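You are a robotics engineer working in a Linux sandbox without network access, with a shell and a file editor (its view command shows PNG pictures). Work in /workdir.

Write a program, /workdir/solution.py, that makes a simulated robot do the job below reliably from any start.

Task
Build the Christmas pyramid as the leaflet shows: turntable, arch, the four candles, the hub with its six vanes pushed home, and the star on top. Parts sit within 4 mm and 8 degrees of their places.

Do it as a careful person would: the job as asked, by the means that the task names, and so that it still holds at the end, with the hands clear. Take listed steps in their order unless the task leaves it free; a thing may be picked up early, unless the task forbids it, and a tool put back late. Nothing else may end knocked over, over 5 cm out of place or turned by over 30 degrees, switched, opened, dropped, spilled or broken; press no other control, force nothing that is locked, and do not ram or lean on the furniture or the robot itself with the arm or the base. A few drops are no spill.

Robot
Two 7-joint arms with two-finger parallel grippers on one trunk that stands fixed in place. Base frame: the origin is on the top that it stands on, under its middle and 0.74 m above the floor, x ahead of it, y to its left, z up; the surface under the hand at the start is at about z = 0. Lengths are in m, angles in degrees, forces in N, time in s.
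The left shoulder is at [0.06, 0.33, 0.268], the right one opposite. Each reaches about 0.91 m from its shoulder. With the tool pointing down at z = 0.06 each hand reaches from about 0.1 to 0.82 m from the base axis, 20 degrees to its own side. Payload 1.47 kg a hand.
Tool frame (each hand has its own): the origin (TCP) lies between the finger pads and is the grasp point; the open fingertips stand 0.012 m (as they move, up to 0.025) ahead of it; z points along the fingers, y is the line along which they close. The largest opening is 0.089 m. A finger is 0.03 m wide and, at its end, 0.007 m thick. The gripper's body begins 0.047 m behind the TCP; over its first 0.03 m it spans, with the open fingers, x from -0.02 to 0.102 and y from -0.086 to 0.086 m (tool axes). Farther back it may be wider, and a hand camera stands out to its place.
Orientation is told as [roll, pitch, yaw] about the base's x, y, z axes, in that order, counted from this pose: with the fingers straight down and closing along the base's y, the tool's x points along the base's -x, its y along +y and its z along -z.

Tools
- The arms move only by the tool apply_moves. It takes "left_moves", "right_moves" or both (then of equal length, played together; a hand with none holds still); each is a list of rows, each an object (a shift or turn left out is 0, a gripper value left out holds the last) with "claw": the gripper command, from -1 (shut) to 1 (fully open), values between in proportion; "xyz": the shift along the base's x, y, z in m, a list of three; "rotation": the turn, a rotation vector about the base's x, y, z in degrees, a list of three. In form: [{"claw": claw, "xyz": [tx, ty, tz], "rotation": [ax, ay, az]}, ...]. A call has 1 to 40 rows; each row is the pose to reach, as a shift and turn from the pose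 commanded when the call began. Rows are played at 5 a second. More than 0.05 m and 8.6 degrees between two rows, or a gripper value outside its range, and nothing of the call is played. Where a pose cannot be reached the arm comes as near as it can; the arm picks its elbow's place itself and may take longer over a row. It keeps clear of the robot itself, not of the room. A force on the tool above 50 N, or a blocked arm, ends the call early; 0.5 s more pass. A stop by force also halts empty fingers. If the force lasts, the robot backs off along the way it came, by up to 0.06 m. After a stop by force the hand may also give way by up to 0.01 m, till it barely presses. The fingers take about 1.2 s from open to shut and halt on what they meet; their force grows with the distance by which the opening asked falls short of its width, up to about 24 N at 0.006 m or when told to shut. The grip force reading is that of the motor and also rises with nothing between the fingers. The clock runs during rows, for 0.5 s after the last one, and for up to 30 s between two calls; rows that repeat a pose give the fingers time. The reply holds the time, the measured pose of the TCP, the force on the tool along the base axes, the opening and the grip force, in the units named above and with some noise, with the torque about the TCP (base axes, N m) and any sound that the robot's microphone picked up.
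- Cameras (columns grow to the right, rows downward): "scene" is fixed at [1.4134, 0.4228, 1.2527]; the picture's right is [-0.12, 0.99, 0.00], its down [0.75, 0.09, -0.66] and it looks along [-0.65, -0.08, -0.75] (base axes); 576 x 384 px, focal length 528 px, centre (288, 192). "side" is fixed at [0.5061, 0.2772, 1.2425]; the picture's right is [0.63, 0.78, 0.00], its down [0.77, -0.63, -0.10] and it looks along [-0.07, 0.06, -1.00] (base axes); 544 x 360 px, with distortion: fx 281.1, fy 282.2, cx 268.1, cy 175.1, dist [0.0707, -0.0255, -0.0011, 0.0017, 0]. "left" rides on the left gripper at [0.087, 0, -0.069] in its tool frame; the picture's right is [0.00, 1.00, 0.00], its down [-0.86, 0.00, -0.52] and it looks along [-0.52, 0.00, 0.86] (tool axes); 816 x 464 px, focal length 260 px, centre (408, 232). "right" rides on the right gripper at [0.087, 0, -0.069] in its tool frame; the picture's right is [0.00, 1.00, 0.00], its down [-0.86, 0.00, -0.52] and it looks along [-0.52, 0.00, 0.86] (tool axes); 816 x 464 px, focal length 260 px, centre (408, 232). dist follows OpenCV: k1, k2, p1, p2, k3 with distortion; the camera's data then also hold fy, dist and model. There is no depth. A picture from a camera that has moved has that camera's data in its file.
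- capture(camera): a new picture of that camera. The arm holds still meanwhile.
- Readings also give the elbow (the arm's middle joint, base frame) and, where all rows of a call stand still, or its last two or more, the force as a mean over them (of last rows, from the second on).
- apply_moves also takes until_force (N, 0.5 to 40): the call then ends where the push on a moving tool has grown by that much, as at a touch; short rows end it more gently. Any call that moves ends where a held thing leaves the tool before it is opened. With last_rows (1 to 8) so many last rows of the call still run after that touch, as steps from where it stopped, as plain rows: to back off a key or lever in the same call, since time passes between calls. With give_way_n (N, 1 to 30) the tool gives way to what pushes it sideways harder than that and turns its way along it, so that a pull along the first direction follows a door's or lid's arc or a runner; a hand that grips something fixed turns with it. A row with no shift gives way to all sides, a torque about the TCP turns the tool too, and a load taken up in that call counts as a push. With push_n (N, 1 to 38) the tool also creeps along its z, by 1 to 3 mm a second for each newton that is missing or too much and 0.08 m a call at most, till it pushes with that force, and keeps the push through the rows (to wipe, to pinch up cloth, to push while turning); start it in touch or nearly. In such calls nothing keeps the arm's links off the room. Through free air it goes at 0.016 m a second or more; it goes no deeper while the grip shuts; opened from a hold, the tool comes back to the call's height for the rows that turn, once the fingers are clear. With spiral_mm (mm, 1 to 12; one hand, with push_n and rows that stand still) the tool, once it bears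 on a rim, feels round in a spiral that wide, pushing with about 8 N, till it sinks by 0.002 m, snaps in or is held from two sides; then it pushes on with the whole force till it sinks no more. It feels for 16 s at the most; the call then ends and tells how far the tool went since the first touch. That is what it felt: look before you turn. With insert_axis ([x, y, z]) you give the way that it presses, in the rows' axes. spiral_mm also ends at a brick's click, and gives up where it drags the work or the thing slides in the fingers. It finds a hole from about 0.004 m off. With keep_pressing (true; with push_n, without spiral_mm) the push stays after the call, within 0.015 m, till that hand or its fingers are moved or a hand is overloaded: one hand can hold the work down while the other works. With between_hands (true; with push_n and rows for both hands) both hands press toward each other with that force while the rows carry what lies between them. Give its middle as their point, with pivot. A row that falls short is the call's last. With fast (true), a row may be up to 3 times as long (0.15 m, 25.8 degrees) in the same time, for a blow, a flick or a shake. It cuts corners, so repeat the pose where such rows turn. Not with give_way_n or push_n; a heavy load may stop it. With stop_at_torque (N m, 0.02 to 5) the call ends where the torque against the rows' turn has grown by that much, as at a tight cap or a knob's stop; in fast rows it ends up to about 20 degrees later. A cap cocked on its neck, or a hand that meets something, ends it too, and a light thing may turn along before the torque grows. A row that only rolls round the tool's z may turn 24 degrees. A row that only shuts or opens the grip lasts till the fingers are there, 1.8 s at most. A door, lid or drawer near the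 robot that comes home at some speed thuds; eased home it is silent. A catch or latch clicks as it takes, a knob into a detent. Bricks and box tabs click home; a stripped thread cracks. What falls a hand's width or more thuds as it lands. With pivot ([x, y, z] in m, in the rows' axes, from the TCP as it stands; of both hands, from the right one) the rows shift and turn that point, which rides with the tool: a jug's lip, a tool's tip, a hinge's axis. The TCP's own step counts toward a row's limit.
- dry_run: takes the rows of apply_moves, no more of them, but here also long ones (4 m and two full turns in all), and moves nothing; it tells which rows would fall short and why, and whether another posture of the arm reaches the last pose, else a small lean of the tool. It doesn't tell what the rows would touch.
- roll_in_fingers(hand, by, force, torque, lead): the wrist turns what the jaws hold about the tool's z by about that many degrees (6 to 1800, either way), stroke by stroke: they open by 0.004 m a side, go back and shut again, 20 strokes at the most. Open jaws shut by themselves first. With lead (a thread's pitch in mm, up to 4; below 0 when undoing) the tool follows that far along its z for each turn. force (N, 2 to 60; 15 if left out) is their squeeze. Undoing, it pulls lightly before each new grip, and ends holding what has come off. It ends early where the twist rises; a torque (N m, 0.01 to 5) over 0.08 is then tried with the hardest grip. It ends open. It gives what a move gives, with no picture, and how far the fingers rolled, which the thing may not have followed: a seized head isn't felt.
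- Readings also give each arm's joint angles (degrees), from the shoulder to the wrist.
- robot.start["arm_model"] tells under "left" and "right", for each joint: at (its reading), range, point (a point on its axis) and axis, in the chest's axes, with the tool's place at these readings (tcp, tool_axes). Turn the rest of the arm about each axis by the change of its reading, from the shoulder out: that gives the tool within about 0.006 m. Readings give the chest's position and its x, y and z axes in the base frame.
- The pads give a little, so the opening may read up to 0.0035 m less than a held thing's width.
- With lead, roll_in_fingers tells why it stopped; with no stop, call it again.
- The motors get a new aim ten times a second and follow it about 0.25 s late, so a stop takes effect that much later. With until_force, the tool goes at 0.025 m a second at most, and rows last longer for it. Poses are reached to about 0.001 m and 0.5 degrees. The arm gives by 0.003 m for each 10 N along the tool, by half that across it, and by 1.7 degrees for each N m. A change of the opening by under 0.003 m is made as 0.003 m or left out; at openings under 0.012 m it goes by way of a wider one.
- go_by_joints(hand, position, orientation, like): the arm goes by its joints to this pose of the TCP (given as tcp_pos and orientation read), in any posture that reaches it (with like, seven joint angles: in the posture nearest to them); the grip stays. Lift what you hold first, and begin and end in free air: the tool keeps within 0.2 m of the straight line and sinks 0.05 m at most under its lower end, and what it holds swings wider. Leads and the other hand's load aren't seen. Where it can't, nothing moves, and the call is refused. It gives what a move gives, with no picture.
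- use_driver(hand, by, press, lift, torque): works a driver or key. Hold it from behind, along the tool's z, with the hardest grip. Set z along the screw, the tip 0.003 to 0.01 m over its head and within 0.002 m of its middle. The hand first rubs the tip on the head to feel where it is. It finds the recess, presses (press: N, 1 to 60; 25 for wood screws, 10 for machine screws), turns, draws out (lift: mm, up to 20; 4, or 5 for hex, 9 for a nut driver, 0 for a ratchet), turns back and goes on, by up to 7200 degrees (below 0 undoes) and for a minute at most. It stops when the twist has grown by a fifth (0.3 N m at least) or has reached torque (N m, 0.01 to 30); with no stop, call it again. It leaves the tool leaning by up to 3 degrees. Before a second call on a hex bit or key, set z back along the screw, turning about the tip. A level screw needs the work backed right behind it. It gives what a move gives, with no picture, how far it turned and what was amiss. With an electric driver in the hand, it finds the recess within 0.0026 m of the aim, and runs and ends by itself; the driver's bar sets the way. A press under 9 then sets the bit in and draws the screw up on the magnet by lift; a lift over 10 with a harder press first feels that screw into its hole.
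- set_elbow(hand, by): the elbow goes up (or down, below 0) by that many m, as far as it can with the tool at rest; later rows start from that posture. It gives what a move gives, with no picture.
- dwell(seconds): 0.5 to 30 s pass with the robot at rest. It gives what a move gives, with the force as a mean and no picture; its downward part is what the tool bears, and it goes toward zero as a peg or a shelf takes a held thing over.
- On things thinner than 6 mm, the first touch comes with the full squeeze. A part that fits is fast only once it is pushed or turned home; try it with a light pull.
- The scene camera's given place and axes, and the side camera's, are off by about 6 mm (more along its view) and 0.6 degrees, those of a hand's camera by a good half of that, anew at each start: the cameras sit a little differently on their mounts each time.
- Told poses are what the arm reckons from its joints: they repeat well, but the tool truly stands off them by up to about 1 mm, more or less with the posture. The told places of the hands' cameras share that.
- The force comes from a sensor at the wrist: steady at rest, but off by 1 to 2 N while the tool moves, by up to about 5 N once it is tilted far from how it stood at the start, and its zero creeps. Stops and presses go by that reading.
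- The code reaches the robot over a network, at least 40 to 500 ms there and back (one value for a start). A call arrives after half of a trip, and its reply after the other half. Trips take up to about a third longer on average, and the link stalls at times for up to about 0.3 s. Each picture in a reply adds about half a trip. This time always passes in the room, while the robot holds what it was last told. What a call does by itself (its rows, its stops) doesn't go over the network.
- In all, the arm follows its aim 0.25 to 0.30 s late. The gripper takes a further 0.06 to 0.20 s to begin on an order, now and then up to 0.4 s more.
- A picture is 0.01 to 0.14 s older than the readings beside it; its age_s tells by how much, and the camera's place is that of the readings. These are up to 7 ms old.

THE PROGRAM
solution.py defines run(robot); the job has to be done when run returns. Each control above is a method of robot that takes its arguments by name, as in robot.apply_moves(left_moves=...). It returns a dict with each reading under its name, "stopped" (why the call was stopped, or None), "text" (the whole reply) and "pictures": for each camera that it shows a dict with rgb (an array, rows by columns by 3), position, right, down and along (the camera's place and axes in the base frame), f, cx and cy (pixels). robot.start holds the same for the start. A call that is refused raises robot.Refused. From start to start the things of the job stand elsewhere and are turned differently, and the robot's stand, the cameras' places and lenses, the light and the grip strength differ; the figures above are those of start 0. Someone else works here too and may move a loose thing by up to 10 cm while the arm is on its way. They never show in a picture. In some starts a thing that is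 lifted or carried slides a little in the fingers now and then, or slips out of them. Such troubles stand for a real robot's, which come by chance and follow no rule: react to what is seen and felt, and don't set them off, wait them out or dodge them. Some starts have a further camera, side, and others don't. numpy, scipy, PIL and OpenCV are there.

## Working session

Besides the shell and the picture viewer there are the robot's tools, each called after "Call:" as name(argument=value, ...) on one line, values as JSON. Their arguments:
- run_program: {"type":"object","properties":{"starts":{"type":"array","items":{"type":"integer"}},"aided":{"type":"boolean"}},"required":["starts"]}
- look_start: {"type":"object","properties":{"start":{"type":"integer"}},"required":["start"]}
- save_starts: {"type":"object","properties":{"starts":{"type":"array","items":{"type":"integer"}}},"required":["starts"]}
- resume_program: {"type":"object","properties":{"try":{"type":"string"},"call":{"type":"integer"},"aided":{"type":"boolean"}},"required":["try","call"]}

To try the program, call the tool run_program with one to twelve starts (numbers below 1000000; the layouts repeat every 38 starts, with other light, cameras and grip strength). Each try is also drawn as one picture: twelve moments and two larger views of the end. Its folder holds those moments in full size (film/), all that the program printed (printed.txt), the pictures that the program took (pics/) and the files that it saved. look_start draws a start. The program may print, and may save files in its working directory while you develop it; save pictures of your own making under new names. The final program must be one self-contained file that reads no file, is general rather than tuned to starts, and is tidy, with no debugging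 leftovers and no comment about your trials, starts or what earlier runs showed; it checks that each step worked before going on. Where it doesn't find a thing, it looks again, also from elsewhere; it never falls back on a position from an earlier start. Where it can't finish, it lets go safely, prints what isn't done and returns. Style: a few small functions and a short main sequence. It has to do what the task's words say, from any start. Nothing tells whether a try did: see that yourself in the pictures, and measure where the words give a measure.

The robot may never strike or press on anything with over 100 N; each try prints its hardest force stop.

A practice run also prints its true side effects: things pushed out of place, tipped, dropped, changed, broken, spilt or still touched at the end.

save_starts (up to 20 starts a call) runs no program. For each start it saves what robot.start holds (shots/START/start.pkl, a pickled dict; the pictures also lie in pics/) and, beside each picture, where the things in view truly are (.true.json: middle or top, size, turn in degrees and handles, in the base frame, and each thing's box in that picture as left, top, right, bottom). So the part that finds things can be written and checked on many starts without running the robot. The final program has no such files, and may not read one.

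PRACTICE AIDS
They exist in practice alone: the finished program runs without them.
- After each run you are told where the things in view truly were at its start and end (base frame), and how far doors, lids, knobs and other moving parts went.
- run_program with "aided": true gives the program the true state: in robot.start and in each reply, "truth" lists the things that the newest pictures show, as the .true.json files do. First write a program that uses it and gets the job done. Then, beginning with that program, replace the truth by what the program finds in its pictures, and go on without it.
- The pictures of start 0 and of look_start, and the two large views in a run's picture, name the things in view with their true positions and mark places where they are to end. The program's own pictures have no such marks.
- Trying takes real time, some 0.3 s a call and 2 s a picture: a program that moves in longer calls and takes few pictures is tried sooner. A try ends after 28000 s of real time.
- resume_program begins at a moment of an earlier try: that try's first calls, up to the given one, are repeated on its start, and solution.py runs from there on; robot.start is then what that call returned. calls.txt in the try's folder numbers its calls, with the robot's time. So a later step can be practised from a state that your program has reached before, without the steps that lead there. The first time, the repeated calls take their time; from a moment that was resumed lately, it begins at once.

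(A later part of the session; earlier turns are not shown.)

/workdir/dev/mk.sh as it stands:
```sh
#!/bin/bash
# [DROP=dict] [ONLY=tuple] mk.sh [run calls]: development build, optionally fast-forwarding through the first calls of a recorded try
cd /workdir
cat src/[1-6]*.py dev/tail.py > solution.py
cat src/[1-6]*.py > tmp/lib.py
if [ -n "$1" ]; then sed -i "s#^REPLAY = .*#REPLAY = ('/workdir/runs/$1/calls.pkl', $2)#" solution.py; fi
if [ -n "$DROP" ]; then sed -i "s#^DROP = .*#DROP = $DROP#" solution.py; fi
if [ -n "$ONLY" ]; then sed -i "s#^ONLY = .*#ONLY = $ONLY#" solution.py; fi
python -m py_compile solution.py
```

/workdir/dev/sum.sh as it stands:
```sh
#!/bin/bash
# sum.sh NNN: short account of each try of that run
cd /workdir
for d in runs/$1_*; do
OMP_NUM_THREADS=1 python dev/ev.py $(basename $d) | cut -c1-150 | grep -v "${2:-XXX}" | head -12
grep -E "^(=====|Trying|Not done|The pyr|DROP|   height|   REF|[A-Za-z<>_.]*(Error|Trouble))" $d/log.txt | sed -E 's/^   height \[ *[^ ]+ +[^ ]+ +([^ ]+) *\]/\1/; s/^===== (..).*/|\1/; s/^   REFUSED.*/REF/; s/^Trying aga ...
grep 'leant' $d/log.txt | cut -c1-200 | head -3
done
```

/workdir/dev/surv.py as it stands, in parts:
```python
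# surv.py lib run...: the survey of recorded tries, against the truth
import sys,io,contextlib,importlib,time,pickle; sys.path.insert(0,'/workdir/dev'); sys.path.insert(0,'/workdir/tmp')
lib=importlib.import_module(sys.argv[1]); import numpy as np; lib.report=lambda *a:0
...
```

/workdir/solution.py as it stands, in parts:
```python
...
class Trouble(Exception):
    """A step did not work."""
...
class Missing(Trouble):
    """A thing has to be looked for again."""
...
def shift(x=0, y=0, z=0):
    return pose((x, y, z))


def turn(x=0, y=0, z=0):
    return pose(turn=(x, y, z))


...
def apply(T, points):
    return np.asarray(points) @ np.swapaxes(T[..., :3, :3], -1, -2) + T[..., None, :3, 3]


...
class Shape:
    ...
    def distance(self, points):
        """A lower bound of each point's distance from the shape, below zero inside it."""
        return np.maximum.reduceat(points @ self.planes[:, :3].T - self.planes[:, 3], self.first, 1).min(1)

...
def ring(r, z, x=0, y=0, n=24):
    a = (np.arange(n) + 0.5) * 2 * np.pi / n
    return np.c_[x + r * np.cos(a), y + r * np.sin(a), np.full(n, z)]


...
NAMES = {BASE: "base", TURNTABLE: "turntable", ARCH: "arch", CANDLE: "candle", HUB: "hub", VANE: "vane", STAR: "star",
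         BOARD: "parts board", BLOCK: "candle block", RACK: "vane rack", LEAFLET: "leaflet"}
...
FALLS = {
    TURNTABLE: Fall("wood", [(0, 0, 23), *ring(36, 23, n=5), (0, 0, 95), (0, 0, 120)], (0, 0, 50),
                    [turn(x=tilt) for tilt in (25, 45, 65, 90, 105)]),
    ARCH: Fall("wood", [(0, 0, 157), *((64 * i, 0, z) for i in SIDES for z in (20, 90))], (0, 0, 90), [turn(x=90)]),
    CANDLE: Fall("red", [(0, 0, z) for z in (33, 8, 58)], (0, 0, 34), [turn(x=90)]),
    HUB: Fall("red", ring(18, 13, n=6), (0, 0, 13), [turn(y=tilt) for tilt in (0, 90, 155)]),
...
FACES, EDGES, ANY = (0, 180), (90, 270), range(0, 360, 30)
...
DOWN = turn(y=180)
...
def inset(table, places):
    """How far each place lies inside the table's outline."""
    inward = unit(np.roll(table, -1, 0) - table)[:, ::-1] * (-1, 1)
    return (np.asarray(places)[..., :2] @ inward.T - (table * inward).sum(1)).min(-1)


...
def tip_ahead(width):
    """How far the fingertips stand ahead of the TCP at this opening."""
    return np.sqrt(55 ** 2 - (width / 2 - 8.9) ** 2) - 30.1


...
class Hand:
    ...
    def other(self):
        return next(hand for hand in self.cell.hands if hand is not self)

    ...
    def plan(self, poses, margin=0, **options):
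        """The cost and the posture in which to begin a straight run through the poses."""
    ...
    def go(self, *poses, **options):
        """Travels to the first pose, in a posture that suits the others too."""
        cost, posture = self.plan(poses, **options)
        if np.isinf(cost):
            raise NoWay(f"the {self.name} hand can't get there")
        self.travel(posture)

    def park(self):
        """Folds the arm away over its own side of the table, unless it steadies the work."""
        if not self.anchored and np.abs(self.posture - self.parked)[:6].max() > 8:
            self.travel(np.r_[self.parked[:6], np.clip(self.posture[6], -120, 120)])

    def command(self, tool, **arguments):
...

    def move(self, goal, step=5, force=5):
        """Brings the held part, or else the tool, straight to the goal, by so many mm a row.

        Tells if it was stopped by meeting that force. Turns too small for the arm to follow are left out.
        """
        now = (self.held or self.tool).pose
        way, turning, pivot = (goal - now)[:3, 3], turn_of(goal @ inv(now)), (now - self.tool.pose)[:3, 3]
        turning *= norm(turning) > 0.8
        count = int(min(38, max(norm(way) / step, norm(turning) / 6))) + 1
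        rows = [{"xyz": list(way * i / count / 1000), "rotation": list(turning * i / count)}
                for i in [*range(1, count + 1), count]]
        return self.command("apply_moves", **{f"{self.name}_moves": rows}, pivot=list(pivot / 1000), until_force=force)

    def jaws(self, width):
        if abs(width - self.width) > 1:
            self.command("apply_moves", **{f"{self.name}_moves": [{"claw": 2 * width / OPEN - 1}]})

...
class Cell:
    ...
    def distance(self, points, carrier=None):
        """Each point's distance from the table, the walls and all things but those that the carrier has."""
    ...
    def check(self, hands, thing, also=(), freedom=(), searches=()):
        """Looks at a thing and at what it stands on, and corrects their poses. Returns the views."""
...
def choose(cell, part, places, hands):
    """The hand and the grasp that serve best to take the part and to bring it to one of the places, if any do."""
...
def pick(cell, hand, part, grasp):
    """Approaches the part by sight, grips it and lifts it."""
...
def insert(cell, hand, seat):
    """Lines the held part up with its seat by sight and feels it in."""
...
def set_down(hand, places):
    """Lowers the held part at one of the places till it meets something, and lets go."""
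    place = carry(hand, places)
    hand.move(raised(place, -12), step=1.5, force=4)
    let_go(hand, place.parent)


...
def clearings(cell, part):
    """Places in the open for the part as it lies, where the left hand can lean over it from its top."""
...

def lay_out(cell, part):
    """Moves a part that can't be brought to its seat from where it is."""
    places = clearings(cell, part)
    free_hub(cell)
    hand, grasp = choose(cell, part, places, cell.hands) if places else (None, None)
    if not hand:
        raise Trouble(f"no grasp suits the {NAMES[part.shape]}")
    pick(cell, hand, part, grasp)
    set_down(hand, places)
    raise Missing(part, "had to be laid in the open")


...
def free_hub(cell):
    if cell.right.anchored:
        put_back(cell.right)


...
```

View /workdir/tmp/a.png

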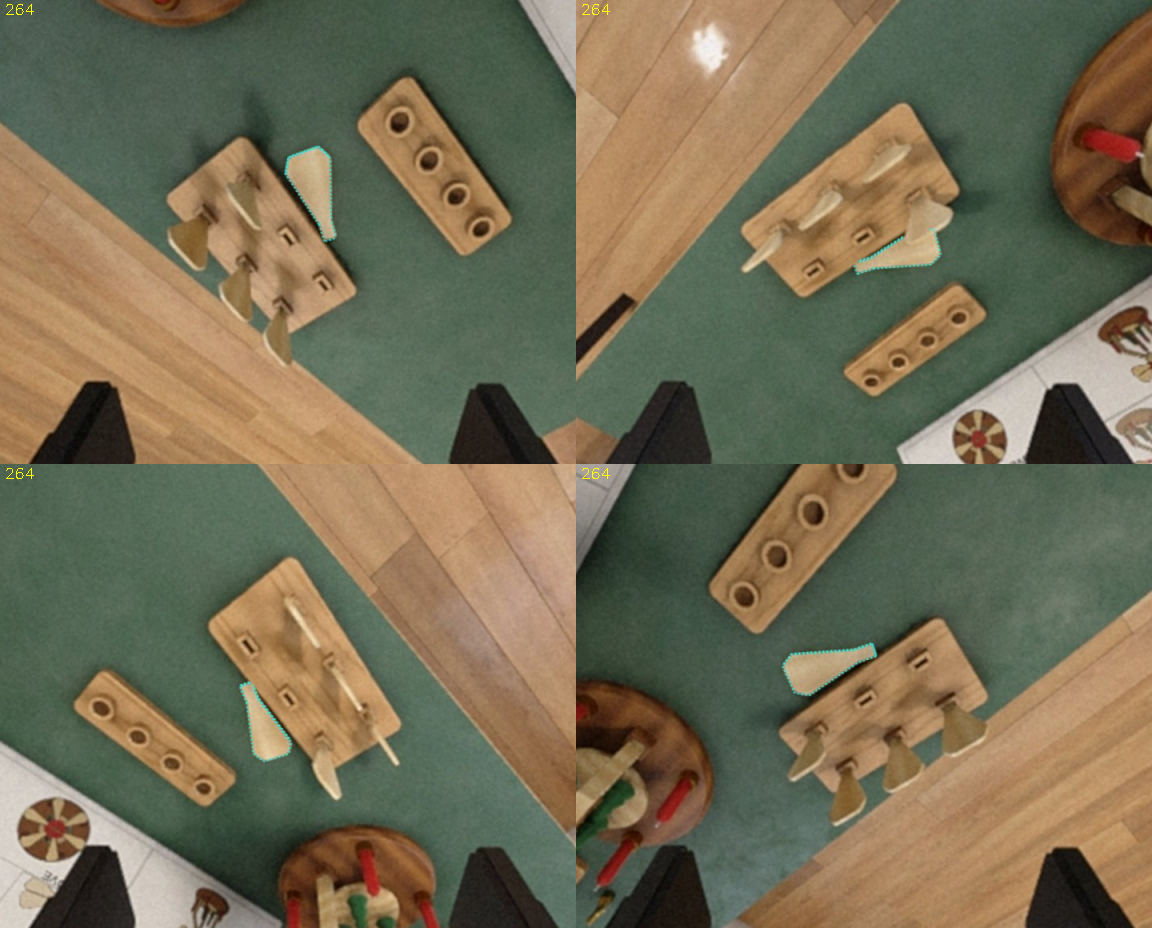

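```bash
cd /workdir; cat > tmp/e.py <<'E'
import sys; sys.path.insert(0,'/workdir/dev'); from ed import sub
sub(4,'''    def move(self, goal, step=5, force=5):
        """Brings the held part, or else the tool, straight to the goal, by so many mm a row.

        Tells if it was stopped by meeting that force. Turns too small for the arm to follow are left out.
        """''','''    def move(self, goal, step=5, force=5, pressing=False):
        """Brings the held part, or else the tool, straight to the goal, by so many mm a row.

        It presses with that force all the way, or else stops on meeting it and tells so.
        Turns too small for the arm to follow are left out.
        """''')
sub(4,'''        return self.command("apply_moves", **{f"{self.name}_moves": rows}, pivot=list(pivot / 1000), until_force=force)
''','''        arguments = {f"{self.name}_moves": rows, "push_n" if pressing else "until_force": force}
        return self.command("apply_moves", pivot=list(pivot / 1000), **arguments)
''')
sub(6,'''def lay_out(cell, part):
    """Moves a part that can't be brought to its seat from where it is."""
    places = clearings(cell, part)
    free_hub(cell)
    hand, grasp = choose(cell, part, places, cell.hands) if places else (None, None)
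    if not hand:
        raise Trouble(f"no grasp suits the {NAMES[part.shape]}")
    pick(cell, hand, part, grasp)
    set_down(hand, places)
    raise Missing(part, "had to be laid in the open")
''','''def drag(cell, part):
    """Presses shut fingers on a part that lies too close to something, and draws it away."""
    points, options = apply(part.pose, part.shape.points), []
    room = lambda way: sum(cell.distance(np.c_[points[:, :2] + share * way, np.full(len(points), 9)], part).sum()
                           - 1e4 * (inset(cell.table, points[:, :2] + share * way).min() < 15) for share in (0.2, 1, 1.5))
    way = shift(*max(ring(30, 0)[:, :2], key=room))
    spot = lambda: shift(*apply(part.pose, FALLS[part.shape].points)[0, :2], points[:, 2].max() + 5)
    for hand, yaw, pitch in itertools.product(cell.hands, ANY, (0, 20)):
        tool = turn(z=yaw) @ turn(y=pitch) @ DOWN @ shift(z=-tip_ahead(0))
        run = shift(z=50) @ spot() @ tool, spot() @ tool, way @ spot() @ tool
        options.append((hand.plan(run, width=0, beside=hand.other.parked)[0] + pitch, len(options), hand, tool, run))
    _, _, hand, tool, run = min(options)
    hand.other.park()
    hand.jaws(0)
    hand.go(*run)
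    cell.check([hand], part)
    hand.move(spot() @ tool)
    if hand.move(shift(z=-points[:, 2].max() - 8) @ spot() @ tool, step=1, force=3):
        hand.move(way @ hand.tool.pose, step=3, force=3, pressing=True)
    hand.move(shift(z=50) @ hand.tool.pose, force=10)


def lay_out(cell, part):
    """Moves a part that can't be brought to its seat from where it is."""
    places = clearings(cell, part)
    free_hub(cell)
    hand, grasp = choose(cell, part, places, cell.hands) if places else (None, None)
    if hand:
        pick(cell, hand, part, grasp)
        set_down(hand, places)
    elif part in cell.loose:
        drag(cell, part)
    raise Missing(part, "could not be taken from where it was")
''')
E
python tmp/e.py; dev/mk.sh 031_start137 271; sed -n '266,275p' runs/031_start137/calls.txt | cut -c1-120; head -3 runs/031_start137/calls.txt | cut -c1-150; cat > dev/dry.py <<'E'
# dry.py: does the present build replay the recorded calls?
import sys,os; os.environ['DRAW']='0'; os.makedirs('/tmp/dry',exist_ok=True); os.chdir('/tmp/dry'); sys.path.insert(0,'/workdir')
import solution
try: solution.run(None)
except SystemExit as e: print(e)
print(''.join(open('log.txt').readlines()[-int(sys.argv[1]):]))
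E
time OMP_NUM_THREADS=1 python dev/dry.py 6 | cut -c1-200
```

```text
266 543.3 s go_by_joints
267 543.5 s capture
268 546.6 s apply_moves
269 549.2 s apply_moves
270 551.5 s apply_moves
271 553.3 s apply_moves
272 558.1 s apply_moves
273 560.9 s apply_moves
274 566.9 s go_by_joints
275 567.2 s capture
1 0.2 s capture
2 3.2 s go_by_joints
3 4.9 s go_by_joints
end of replay
   [268 70s/0.0] apply_m right t=546.6 [363.3 201.6 252.4] [0.2, -0.2, -94.7] F [0.1, -0.2, -0.3] w 76.4  
   [269 70s/0.0] apply_m right t=549.2 [364.  200.9 240.5] [0.2, -0.2, -94.8] F [-0.1, -0.2, 0.2] w 76.4  
   [270 70s/0.0] apply_m right t=551.5 [364.  200.9 240.7] [0.2, -0.2, -94.8] F [0.0, 0.0, 0.4] w 56.0  
   [271 70s/0.0] apply_m right t=553.3 [364.3 200.5 240.7] [-0.3, 0.2, -74.8] F [0.3, 0.0, 0.1] w 56.0  
===== vane
nothing suits

real	1m14.177s
user	1m13.773s
sys	0m1.144s
```

Call:
resume_program(try="031_start137", call=271, aided=true)

```text
start 137: the program ran to its end; ended at 1171 s after 272 calls; force stops 0; side effects: none; picture: runs/035_start137/film.png
truly, at the start (base frame, m): pyramid turntable middle [0.123, 0.189, 0.098], turned 58.0 degrees; pyramid arch middle [0.141, 0.071, 0.094], turned 45.0 degrees; pyramid hub middle [0.392, -0.016, 0.019], turned 22.0 degrees; pyramid star middle [0.29, 0.005, 0.026], turned -144.0 degrees; pyramid vane middle [0.612, 0.213, 0.055], turned -54.0 degrees; pyramid vane middle [0.66, 0.248, 0.055], turned -54.0 degrees; pyramid vane middle [0.709, 0.283, 0.055], turned -54.0 degrees; pyramid vane middle [0.582, 0.253, 0.055], turned -54.0 degrees; pyramid vane middle [0.631, 0.288, 0.055], turned -54.0 degrees; pyramid vane middle [0.679, 0.324, 0.055], turned -54.0 degrees; pyramid candle middle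 [0.529, 0.379, 0.049], turned 44.0 degrees; pyramid candle middle [0.559, 0.409, 0.049], turned 44.0 degrees; pyramid candle middle [0.589, 0.438, 0.049], turned 44.0 degrees; pyramid candle middle [0.619, 0.468, 0.049], turned 44.0 degrees; leaflet middle [0.367, 0.516, 0.133], turned 46.0 degrees; candle block middle [0.574, 0.423, 0.012], turned 44.0 degrees
truly, at the end (base frame, m): pyramid turntable middle [0.364, 0.201, 0.12], turned 166.0 degrees; pyramid arch middle [0.364, 0.201, 0.102], turned -135.0 degrees; pyramid hub middle [0.364, 0.201, 0.217], turned 140.0 degrees; pyramid star middle [0.364, 0.201, 0.25], turned -100.0 degrees; pyramid vane middle [0.311, 0.182, 0.212], turned -161.0 degrees; pyramid vane middle [0.354, 0.146, 0.212], turned -100.0 degrees; pyramid vane middle [0.407, 0.165, 0.212], turned -40.0 degrees; pyramid vane middle [0.417, 0.22, 0.212], turned 20.0 degrees; pyramid vane middle [0.374, 0.257, 0.212], turned 80.0 degrees; pyramid vane middle [0.321, 0.238, 0.212], turned 140.0 degrees; pyramid candle middle [0.283, 0.201, 0.057], turned 45.0 degrees; pyramid candle middle [0.364, 0.283, 0.057], turned 165.0 degrees; pyramid candle middle [0.445, 0.201, 0.057], turned -15.0 degrees; pyramid candle middle [0.364, 0.12, 0.057], turned -45.0 degrees; leaflet middle [0.367, 0.516, 0.133], turned 46.0 degrees
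```

```bash
cd /workdir; dev/sum.sh 035; awk '/^   \[271 /{f=1} f' runs/035_start137/log.txt | grep -vE "maybe|capture" | head -75 | cut -c1-190
```

```text
== 035_start137
  [56] right arch in hand [-0.8 -0.6 85.8] -> [-0.4 -0.4 95. ] tilt 0 apply_moves tcp [140.6  70.9 253. ]
  [248] left EMPTY at [628.9 290.1 128.1] apply_moves t 493.7
  [275] left EMPTY at [317.4 510.8 390.4] apply_moves t 593.6
  [369] left vane in hand [-0.  -0.  34.7] -> [ 2.2  0.3 42.2] tilt 56 go_by_joints tcp [533.4 534.7 663.3]
  vane radii [56.3 55.9 56.1 56.3 56.9 56.7]
|tu 0.1 |ar 48.4 48.5 0.9 |ca 0.2 |ca 0.4 |ca -0.3 |ca -0.2 |hu -0.7 |va 1.2 |va !vane slipped out of the fingers. |va !vane could not be taken from where it was. |va 1.5 |va 0.7 |va REF 16.3 1.2 |va 1.4 |va !vane could not be taken from where it was. |va REF REF REF 0.7 |st 0.5 The pyramid is built. 

   [271 70s/0.0] apply_m right t=553.3 [364.3 200.5 240.7] [-0.3, 0.2, -74.8] F [0.3, 0.0, 0.1] w 56.0  
===== vane
nothing suits
   [272 142s/67.9] apply_m right t=584.7 [364.5 200.3 240.7] [-0.3, 0.2, -74.8] F [0.0, -0.1, 0.2] w 76.4  
   [273 146s/4.4] apply_m right t=587.6 [364.6 199.9 286.1] [-0.3, 0.2, -74.8] F [0.1, 0.1, 0.0] w 76.4  
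nothing suits
   [274 153s/5.3] go_by_j right t=591.4 [ 368.9 -385.6  390.5] [0.0, 0.1, -146.2] F [-0.2, -0.1, 0.3] w 76.4 [ -9 -30  -1 118   0  92 -44] 
   [275 156s/2.7] apply_m left t=593.6 [317.4 510.8 390.4] [0.0, -0.1, -57.5] F [0.2, 0.4, -0.5] w 0.0  
   [276 159s/2.8] go_by_j left t=595.7 [580.1 309.6  84.5] [-0.2, 0.1, -59.9] F [-0.3, 0.2, -0.7] w 0.0 [  3  20  -1 116   0  44 122] 
   see vane 0.89 [635.7 332.2   3.1] y-70.1 t90.8 e[-0.7  0.5  0.4]
   [278 165s/4.5] apply_m left t=599.4 [579.2 311.7  34.7] [0.0, -0.1, -59.9] F [0.3, -0.1, -0.4] w 0.0  
   [279 169s/3.3] apply_m left t=602.1 [579.8 311.8  27.6] [0.0, -0.1, -59.9] F [0.1, 0.2, -0.3] w 0.0  stopped in row 10 (left hand): the force on the tool changed by as much as was asked; 
   [280 175s/6.6] apply_m left t=605.3 [550.3 315.6  27.3] [0.1, -0.1, -59.9] F [1.7, -0.1, 3.1] w 0.0  
   [281 180s/4.6] apply_m left t=608.5 [549.9 316.1  75.5] [0.0, -0.1, -59.9] F [0.0, 0.0, -0.8] w 0.0  
Trying again, as the vane could not be taken from where it was.
   [282 184s/3.5] go_by_j left t=610.8 [353.9 147.  811.7] [71.8, 5.1, -99.2] F [0.4, 0.3, -0.9] w 0.0 [ -2 -36  20  81  -3  62 100] 
   [283 189s/5.4] go_by_j left t=614.1 [575.6 332.4 320. ] [0.0, 0.1, 0.0] F [-0.3, 0.2, -0.4] w 0.0 [-115  -44   83   90   44   95  150] 
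   [284 191s/2.1] apply_m left t=616.3 [575.4 332.2 320.2] [0.1, 0.0, -0.1] F [-0.2, 0.1, -0.5] w 88.8  
   [286 197s/3.6] go_by_j left t=620.0 [453.5 357.7 457.8] [7.9, 5.0, -134.1] F [0.3, 0.1, -0.6] w 88.8 [-32 -21  19 100  11  91  33] 
   [287 202s/5.1] go_by_j left t=623.4 [635.8 272.  320.5] [0.1, -0.1, 90.0] F [-0.1, 0.0, -0.3] w 88.8 [  5  21   1  74   0  85 -84] 
   [289 209s/4.4] go_by_j left t=626.5 [695.6 332.3 319.8] [0.0, -0.1, 179.9] F [-0.4, 0.5, -0.9] w 88.8 [ 0 39 -2 47  1 94 -1] 
   [291 214s/3.1] go_by_j left t=629.6 [635.1 392.3 320.7] [0.1, 0.0, -90.1] F [0.2, 0.0, -0.8] w 88.8 [-6 21  0 75  0 84 84] 
find vane [611.13 334.44   3.64] -70.6 153 4
   see vane 0.91 [611.1 334.4   3.6] y-70.6 t90.9 e[ 0.6 -0.8  1. ]
   [293 241s/16.1] go_by_j left t=642.1 [318.5 510.5 390.8] [0.0, 0.2, -61.5] F [0.2, 0.2, -0.7] w 88.8 [-35 -30   0 118   0  92  84] 
{-15: 9999, 0: 284, 15: 198, 30: 130, 45: 103, 60: 100, 75: 204, 90: 9999}
   [294 249s/5.6] go_by_j right t=647.7 [363.8 198.6 271. ] [-0.1, -0.2, 165.6] F [0.4, -0.2, 0.1] w 76.4 [61 28 -2 73  1 80 74] 
   see hub 0.73 [364.2 201.3 198. ] y-105.4 t0.7 e[ 0.   0.5 -0. ] | turntable 0.72 [365.  200.5  22.1] y45.1 t0.6 e[0.3 0.4 0.1] | base 0.68 [365.3 200.6   0.1] y-135.3 t0.1 e[ 1.3 -0.3  0.
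   [296 254s/2.8] apply_m right t=650.3 [364.6 201.2 252.4] [0.3, 0.4, 164.6] F [0.4, 0.1, 0.1] w 76.4  
   [297 258s/3.8] apply_m right t=652.9 [364.4 201.  241.6] [0.3, 0.4, 164.6] F [0.3, 0.2, 0.1] w 76.4  
   [298 262s/4.7] apply_m right t=655.1 [364.4 201.1 241.9] [0.3, 0.4, 164.6] F [0.3, 0.3, 0.3] w 56.0  
   [299 268s/5.9] apply_m right t=657.6 [364.4 200.9 241.9] [-0.1, -0.3, -154.7] F [0.2, 0.1, 0.2] w 56.0  
===== vane
choose vane left 134 pitch 0 grip 0 pad [ 0. 10.] 4
   [300 272s/3.6] apply_m left t=659.7 [318.4 510.5 390.7] [0.0, 0.2, -61.5] F [0.1, 0.2, -1.0] w 24.8  
   [301 278s/5.9] go_by_j left t=662.3 [581.6 253.  219.9] [0.0, 0.0, -143.7] F [0.2, 0.2, -1.1] w 24.8 [-56  36  80 102 -37  74  70] 
   [302 282s/3.8] go_by_j left t=663.5 [581.5 253.1 150. ] [-0.1, 0.0, -143.6] F [0.1, 0.4, -0.5] w 24.8 [-53  40  74 108 -43  66  74] 
   see vane 0.66 [581.  254.4  12.3] y-143.6 t1.8 e[ 0.3 -0.4  0.3] | vane rack 0.64 [644.1 269.8   0.2] y-143.6 t0.2 e[ 0.1 -0.1 -0.8]
   [304 290s/5.9] apply_m left t=666.7 [581.7 255.  114.5] [-0.1, 0.0, -143.6] F [0.1, 0.1, -0.9] w 24.8  
   see vane 0.69 [580.7 254.7  12.2] y-143.7 t1.9 e[0.3 0.1 0.2] | vane rack 0.61 [643.8 270.1   0.2] y-143.7 t0.1 e[-0.2  0.1 -0.8]
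   [306 300s/7.7] apply_m left t=670.2 [580.6 254.8  89.7] [0.0, 0.0, -143.6] F [-0.1, 0.4, -1.0] w 24.8  
   [307 304s/4.4] apply_m left t=671.9 [580.5 254.8  89.6] [0.0, 0.0, -143.6] F [-0.1, 0.3, -0.9] w 3.2  
   [308 314s/9.9] apply_m left t=674.7 [580.7 254.7 129.8] [0.0, 0.0, -143.6] F [0.2, 0.2, -0.9] w 3.2  
   [309 329s/14.7] go_by_j left t=678.5 [345.6 462.7 390.4] [0.0, 0.0, -5.0] F [0.4, 0.3, -0.9] w 3.2 [-26 -30   1 118   0  92 149] 
   [310 341s/11.5] go_by_j left t=681.7 [438.3 307.6 211.5] [-90.5, 35.2, -35.4] F [0.1, 0.4, -0.8] w 3.2 [-12  41 -13  93  46 132 150] 
   see hub 0.72 [363.  199.9 199.1] y-64.6 t0.2 e[-1.  -1.2  1.1] | vane 0.83 [392.9 243.4 212.7] y-35.1 t90.0 e[-1.4 -0.4  0.7]
   off [ 0.12  0.33 39.82] [ 0.39  0.4  -0.22] slip [-0.63  0.07 10.55] [-0.39  0.43  0.29]
   [313 354s/7.0] apply_m left t=684.7 [427.2 291.6 211.9] [-90.5, 35.2, -35.5] F [-0.1, 0.6, -0.9] w 3.2  
   see hub 0.70 [362.6 199.2 198.7] y-64.8 t0.3 e[-1.4 -1.7  0.7] | vane 0.80 [381.8 226.8 213.6] y-35.6 t90.8 e[-0.6 -1.   1. ]
   off [-0.57 -0.92 20.49] [-0.27  0.52 -0.44] slip [-1.24  0.01 11.02] [0.33 0.82 0.62]
   [316 365s/4.5] apply_m left t=687.1 [426.9 291.7 210.8] [-90.5, 35.2, -35.5] F [0.3, 0.4, -1.3] w 3.2  
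   [317 384s/19.8] apply_m left t=693.5 [414.5 272.9 211.5] [-89.8, 35.2, -35.0] F [0.8, 1.5, -1.3] w 3.2  stopped in row 27 (left hand): the force on the tool changed by as much as was aske
   height [0.66 0.59 1.57]
   [318 388s/3.7] apply_m left t=694.9 [414.5 272.9 211.4] [-89.8, 35.2, -35.0] F [0.5, 0.4, -0.9] w 24.8  
   [319 397s/8.6] apply_m left t=698.0 [440.4 310.  211.6] [-89.8, 35.2, -35.0] F [0.1, 0.3, -1.1] w 24.8  
   see vane 0.84 [369.  207.3 212.6] y-35.5 t91.2 e[-0.5 -2.3  0.7] | hub 0.67 [361.  196.  198.8] y-64.5 t1.2 e[-1.7 -2.7  0.8]
   seated [ 0.09 -0.11  0.56] [ 0.02  0.12 -0.13]
   [322 411s/9.5] go_by_j left t=702.1 [318.6 510.8 540.3] [-0.2, -0.1, -25.2] F [0.2, 0.1, -0.8] w 24.8 [-34 -16  -1  79   0 117 120] 
   [323 418s/6.5] go_by_j left t=704.6 [318.5 510.  390.8] [-0.1, -0.1, -25.2] F [0.5, 0.2, -0.8] w 24.8 [-34 -30  -1 118   0  92 120] 
   [324 421s/2.7] apply_m right t=706.0 [363.2 199.3 241.7] [0.2, -0.7, -154.8] F [0.4, -0.4, 0.0] w 76.4  
   [325 423s/2.8] apply_m right t=708.1 [363.2 199.4 264.2] [0.2, -0.7, -154.8] F [0.4, 0.1, 0.0] w 76.4  
   [326 427s/3.7] apply_m right t=711.1 [361.4 196.2 263.5] [0.1, -0.1, 145.2] F [0.0, -0.1, -0.3] w 76.4  
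   see hub 0.74 [363.7 201.6 197.6] y-64.8 t1.4 e[-0.4  1.1 -0.4] | turntable 0.77 [364.3 200.2  22. ] y45.1 t0.6 e[-0.1  0.2  0. ] | base 0.70 [364.6 200.5   0.1] y-135.2 t0.1 e[ 0.6 -0.5  
   [328 432s/2.6] apply_m right t=713.5 [363.5 200.7 252.3] [0.1, -0.1, 145.3] F [0.3, -0.1, 0.1] w 76.4  
   [329 435s/2.8] apply_m right t=716.2 [363.8 201.7 240.7] [0.1, -0.1, 145.3] F [0.1, -0.1, 0.3] w 76.4  
   [330 439s/4.2] apply_m right t=718.5 [363.9 201.7 241. ] [0.1, -0.1, 145.3] F [-0.2, 0.2, 0.3] w 56.0  
   [331 449s/10.1] apply_m right t=721.8 [365.1 201.3 241.2] [-1.3, -1.1, -154.6] F [0.3, 0.1, -0.1] w 56.0  
===== vane
choose vane left 96 pitch 0 grip 0 pad [ 0. 10.] 4
   [332 459s/9.4] go_by_j left t=725.1 [707.  286.5 150.3] [0.1, 0.2, -143.5] F [-0.2, -0.1, -0.8] w 24.8 [ -6  40  15  74 -10  67  46] 
   see vane 0.57 [706.7 284.7  11.5] y-143.7 t3.6 e[-0.7 -0.5 -0.6] | vane rack 0.69 [643.6 269.3  -0.5] y-143.7 t0.0 e[-0.4 -0.7 -1.5]
   [334 469s/7.6] apply_m left t=729.2 [706.7 284.6 114.2] [0.1, 0.2, -143.6] F [0.2, 0.1, -0.3] w 24.8  
   see vane 0.51 [706.8 284.5  11.5] y-143.7 t3.6 e[-1.  -0.9 -0.6] | vane rack 0.69 [643.7 269.   -0.5] y-143.7 t0.1 e[-0.3 -0.9 -1.5]
   [336 477s/6.3] apply_m left t=733.0 [707.6 284.3  88.1] [0.1, 0.2, -143.6] F [-0.2, 0.3, -0.8] w 24.8  
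   [337 480s/3.4] apply_m left t=734.8 [707.5 284.5  88.1] [0.0, 0.2, -143.6] F [-0.4, 0.4, -0.6] w 3.2  
```

```bash
cd /workdir; awk '/^   \[41[0-9] /{f=1} f' runs/035_start137/log.txt | grep -vE "maybe|capture|right t=" | awk '/^=====/{f=1} f' | head -70 | cut -c1-175
```

```text
===== vane
nothing suits
choose vane left 465 pitch 90 grip 1 pad [12.   22.35] 64
   [447 1022s/1.1] apply_m left t=956.9 [317.6 510.  390.6] [-0.2, 0.0, -24.9] F [-0.2, -0.1, -0.8] w 51.9  
   [448 1025s/2.2] go_by_j left t=959.9 [531.5 306.1  84.8] [-0.1, 1.0, -160.6] F [0.0, -0.1, -0.6] w 51.9 [  0  12   3 128  -2  39  24] 
   see vane 0.92 [610.3 335.3   3.3] y-70.4 t90.9 e[-0.2 -0.1  0.6]
   [450 1029s/2.2] apply_m left t=963.0 [531.4 307.4  49.1] [0.0, 1.0, -160.5] F [-0.2, 0.2, -0.7] w 51.9  
   see vane 0.93 [610.  335.3   3.4] y-70.4 t90.9 e[-0.5 -0.2  0.7]
   [452 1035s/5.2] apply_m left t=970.1 [531.1 307.3  23. ] [0.0, 1.0, -160.5] F [-0.3, 0.3, -0.3] w 51.9  stopped in row 29 (left hand): the force on the tool changed by as m
   [453 1037s/1.8] apply_m left t=971.9 [531.2 307.5  24.2] [0.0, 0.9, -160.5] F [-1.4, -0.4, 4.5] w 42.0  
   [454 1042s/4.8] apply_m left t=974.7 [530.8 307.1  62.4] [0.0, 1.0, -160.5] F [-0.1, -0.1, -0.4] w 42.0  
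   [455 1044s/2.0] go_by_j left t=976.2 [531.  307.1 132.1] [0.0, 1.0, -160.5] F [0.0, 0.3, -0.7] w 42.0 [  3   7   0 126   0  46  23] 
   [456 1047s/2.8] go_by_j left t=978.2 [660.1 536.6  70.7] [0.2, 0.9, -90.1] F [-0.1, 0.0, -0.6] w 42.0 [-19  41   1  84  -2  54  72] 
   [457 1060s/12.9] apply_m left t=986.3 [659.7 534.3  24.1] [0.2, 0.8, -90.0] F [-0.4, 0.3, 0.1] w 42.0  stopped in row 36 (left hand): the force on the tool changed by as mu
   [458 1061s/1.5] apply_m left t=987.7 [659.7 534.3  24. ] [0.2, 0.8, -90.0] F [-0.1, 0.4, -0.7] w 51.7  
   [459 1066s/5.1] apply_m left t=990.7 [659.4 534.2  69.5] [0.2, 0.8, -90.0] F [-0.2, 0.0, -0.8] w 51.7  
Trying again, as the vane could not be taken from where it was.
   [460 1070s/3.3] go_by_j left t=993.8 [499.8 438.4 809.6] [51.1, -31.5, -51.9] F [-0.3, -0.1, -0.4] w 51.7 [-23   0  10  39  -2  84 130] 
   [461 1072s/2.4] go_by_j left t=996.3 [599.9 617.8 320.9] [0.1, 0.0, 0.0] F [0.1, 0.0, -1.0] w 51.7 [-24  30  -6  61   3  89 150] 
   [462 1075s/2.7] apply_m left t=998.7 [599.8 617.9 319.6] [0.1, 0.1, 0.0] F [-0.3, 0.1, -0.6] w 88.3  
   [464 1083s/6.7] go_by_j left t=1005.2 [659.8 558.2 319.6] [-0.1, 0.1, 90.1] F [-0.1, 0.3, -0.7] w 88.3 [ -23   41    5   43   -3   96 -110] 
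   [466 1089s/3.2] go_by_j left t=1008.2 [317.8 510.4 390.2] [-0.1, -0.2, 105.2] F [0.0, 0.1, -0.2] w 88.3 [ -34  -30    0  118    0   92 -110] 
   [467 1095s/6.4] go_by_j left t=1014.2 [449.7 400.  319.8] [0.1, 0.2, -10.1] F [-0.2, 0.0, -0.5] w 88.3 [-59 -22  41 118  14  80 147] 
   [469 1100s/3.2] go_by_j left t=1017.0 [480.1 340.  320.4] [0.0, 0.1, -100.1] F [0.1, 0.4, -0.5] w 88.3 [ -2 -12   0 114   0  78  79] 
find vane [658.99 617.51   1.52] 0.7 103 4
   see vane 0.89 [659.  617.5   1.5] y0.7 t90.0 e[ 0.5 -0.5 -0.5]
   [471 1118s/8.8] go_by_j left t=1027.6 [318.1 510.6 390.6] [0.0, -0.1, -66.6] F [-0.2, 0.3, -0.5] w 88.3 [-34 -30   0 118   0  92  78] 
{-15: 9999, 0: 9999, 15: 404, 30: 390, 45: 378, 60: 374, 75: 348, 90: 348}
   see hub 0.79 [364.5 201.4 197.4] y-105.1 t0.6 e[ 0.5  0.2 -0.6] | turntable 0.68 [364.7 202.9  22. ] y45.6 t0.5 e[0.3 1.2 0. ] | base 0.67 [364.9 203.1   0.1] y-135.3 t0.1 
===== vane
choose vane left 402 pitch 40 grip 1 pad [-12.    22.35] 41
   [478 1150s/8.5] apply_m left t=1046.3 [317.7 509.9 390.6] [0.0, -0.1, -66.6] F [0.1, 0.3, -0.8] w 51.7  
   [479 1157s/6.8] go_by_j left t=1048.8 [660.3 536.   85.1] [-0.2, 50.2, -89.1] F [-0.4, -0.1, -1.0] w 51.7 [ -8  43   4  90 -62  64 124] 
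   see vane 0.92 [658.3 618.7   2. ] y0.7 t90.0 e[-0.2  0.7  0. ]
   [481 1168s/8.8] apply_m left t=1052.1 [658.8 537.   49.9] [0.0, 50.2, -89.0] F [-0.1, 0.1, -0.6] w 51.7  
   see vane 0.91 [658.4 618.8   2. ] y0.6 t90.0 e[-0.1  0.8 -0. ]
   [483 1187s/16.6] apply_m left t=1058.8 [660.  537.6  25.8] [0.0, 50.2, -89.0] F [0.0, 0.2, -0.1] w 51.7  stopped in row 27 (left hand): the force on the tool changed by as 
   [484 1195s/8.5] apply_m left t=1061.0 [659.9 537.5  26.6] [0.0, 50.3, -89.1] F [-0.6, -0.1, 1.8] w 42.0  
   [485 1206s/10.8] apply_m left t=1063.8 [660.4 537.6  65.9] [0.0, 50.2, -89.1] F [-0.3, 0.6, -0.9] w 42.0  
   [486 1212s/6.0] go_by_j left t=1065.5 [661.2 537.8 325.2] [-0.2, 50.3, -89.1] F [-0.2, 0.2, -0.6] w 42.0 [ -6  27   5  78 -54  81 101] 
   REFUSED go_by_joints it found no way there; nothing moved
   [487 1220s/6.0] go_by_j left t=1067.3 [661.1 537.4 394.8] [-0.2, 50.3, -89.1] F [0.0, 0.4, -0.9] w 42.0 [ -5  28   4  67 -52  88  93] 
   REFUSED go_by_joints it found no way there; nothing moved
   REFUSED go_by_joints it found no way there; nothing moved
   [488 1237s/13.2] go_by_j left t=1071.5 [442.1 431.6 334.3] [-3.7, -14.0, -176.9] F [0.1, 0.5, -0.2] w 42.0 [-16  -5   4 103  -5  95  -9] 
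   [489 1248s/11.3] go_by_j left t=1074.7 [401.2 330.6 232.7] [46.8, 39.2, 114.2] F [-0.3, 0.3, -0.9] w 42.0 [ -16   12   -6  111   30  108 -110] 
   see hub 0.70 [362.9 200.2 198.1] y-99.9 t0.5 e[-1.3 -0.7  0.1] | vane 0.87 [372.4 252.2 211.1] y170.8 t89.3 e[-1.4 -1.4  0.6]
   off [-0.85 -0.3  39.8 ] [-0.56  0.77  0.19] slip [-12.57  -0.05  23.5 ] [ 0.15 -0.2  -0.47]
   [492 1263s/9.2] apply_m left t=1077.9 [397.4 312.1 231.9] [47.3, 40.0, 114.0] F [0.3, 0.3, -0.5] w 42.0  
   see hub 0.69 [362.6 200.4 197.6] y-100.0 t0.4 e[-1.5 -0.5 -0.4] | vane 0.82 [368.  233.7 211.5] y169.7 t90.2 e[-1.4 -1.   0.3]
   off [ 0.32 -0.15 20.7 ] [-0.13 -0.13 -0.17] slip [-12.64  -0.04  23.59] [ 0.27 -0.21 -0.47]
   [495 1274s/5.7] apply_m left t=1080.6 [397.4 310.9 232. ] [47.3, 40.0, 113.9] F [0.3, 0.3, -1.0] w 42.0  
   [496 1292s/17.7] apply_m left t=1086.4 [394.4 289.9 233.2] [46.9, 39.7, 113.8] F [2.6, 5.7, -1.8] w 42.0  
   height [-1.29  0.61  0.74]
   [497 1296s/4.3] apply_m left t=1087.8 [393.4 287.5 233. ] [47.8, 40.0, 114.4] F [0.2, 0.3, -0.7] w 51.7  
   [498 1306s/9.7] apply_m left t=1090.9 [415.9 319.3 255.8] [47.7, 40.0, 114.4] F [0.1, 0.0, -1.1] w 51.7  
   see vane 0.58 [365.5 213.5 212.5] y171.1 t89.6 e[-0.7 -1.   0.8] | hub 0.67 [363.1 200.2 198.9] y-100.4 t0.6 e[-1.  -0.7  0.9]
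   seated [-0.26 -0.28  0.46] [ 0.29  1.37 -3.99]
===== star
choose star right 47 pitch 0 grip 0 pad [ 0. 10.] 16
   [503 1322s/3.0] go_by_j left t=1098.5 [317.6 511.1 390.4] [-0.3, 0.1, 107.4] F [-0.1, 0.2, -0.7] w 51.7 [ -35  -30    0  118    0   92 -108] 
   see star 0.73 [290.9   5.   -0.1] y36.7 t0.0 e[ 0.9  0.  -0.6]
   see star 0.68 [290.5   4.8  -0.1] y36.3 t0.0 e[ 0.5 -0.2 -0.6]
   watch 134 23
   [515 1360s/8.9] go_by_j left t=1125.9 [309.1 522.9 390.3] [0.0, 0.1, -35.6] F [-0.5, -0.1, -0.7] w 51.7 [-38 -30   0 118   0  92 106] 
   [516 1363s/3.2] go_by_j left t=1127.6 [273.6 277.  409.7] [0.2, -18.6, -40.5] F [-0.1, 0.5, -0.7] w 51.7 [-52 -67  16 131  35 109 107] 
   see hub 0.79 [364.6 201.3 197.5] y-100.4 t0.1 e[ 0.6  0.3 -0.5] | turntable 0.67 [365.2 202.6  21.1] y45.6 t0.0 e[ 1.3  1.6 -0.9] | base 0.61 [365.6 203.   -0.5] y-135.3 t0
   off [-1.15  1.4  38.61] [ 0.09 -0.45 -0.12] slip [-0.55  0.01  9.76] [0.13 0.6  0.  ]
   see hub 0.76 [364.3 200.9 197.4] y-100.4 t0.1 e[ 0.3 -0.1 -0.6] | turntable 0.68 [364.9 202.   21.3] y45.5 t0.0 e[ 0.9  1.1 -0.7] | base 0.65 [365.4 202.6  -0.2] y-135.3 t0
   off [ 0.39  0.28 16.8 ] [ 0.21 -0.65 -0.53] slip [-0.71  0.02  9.85] [0.23 0.84 0.43]
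```

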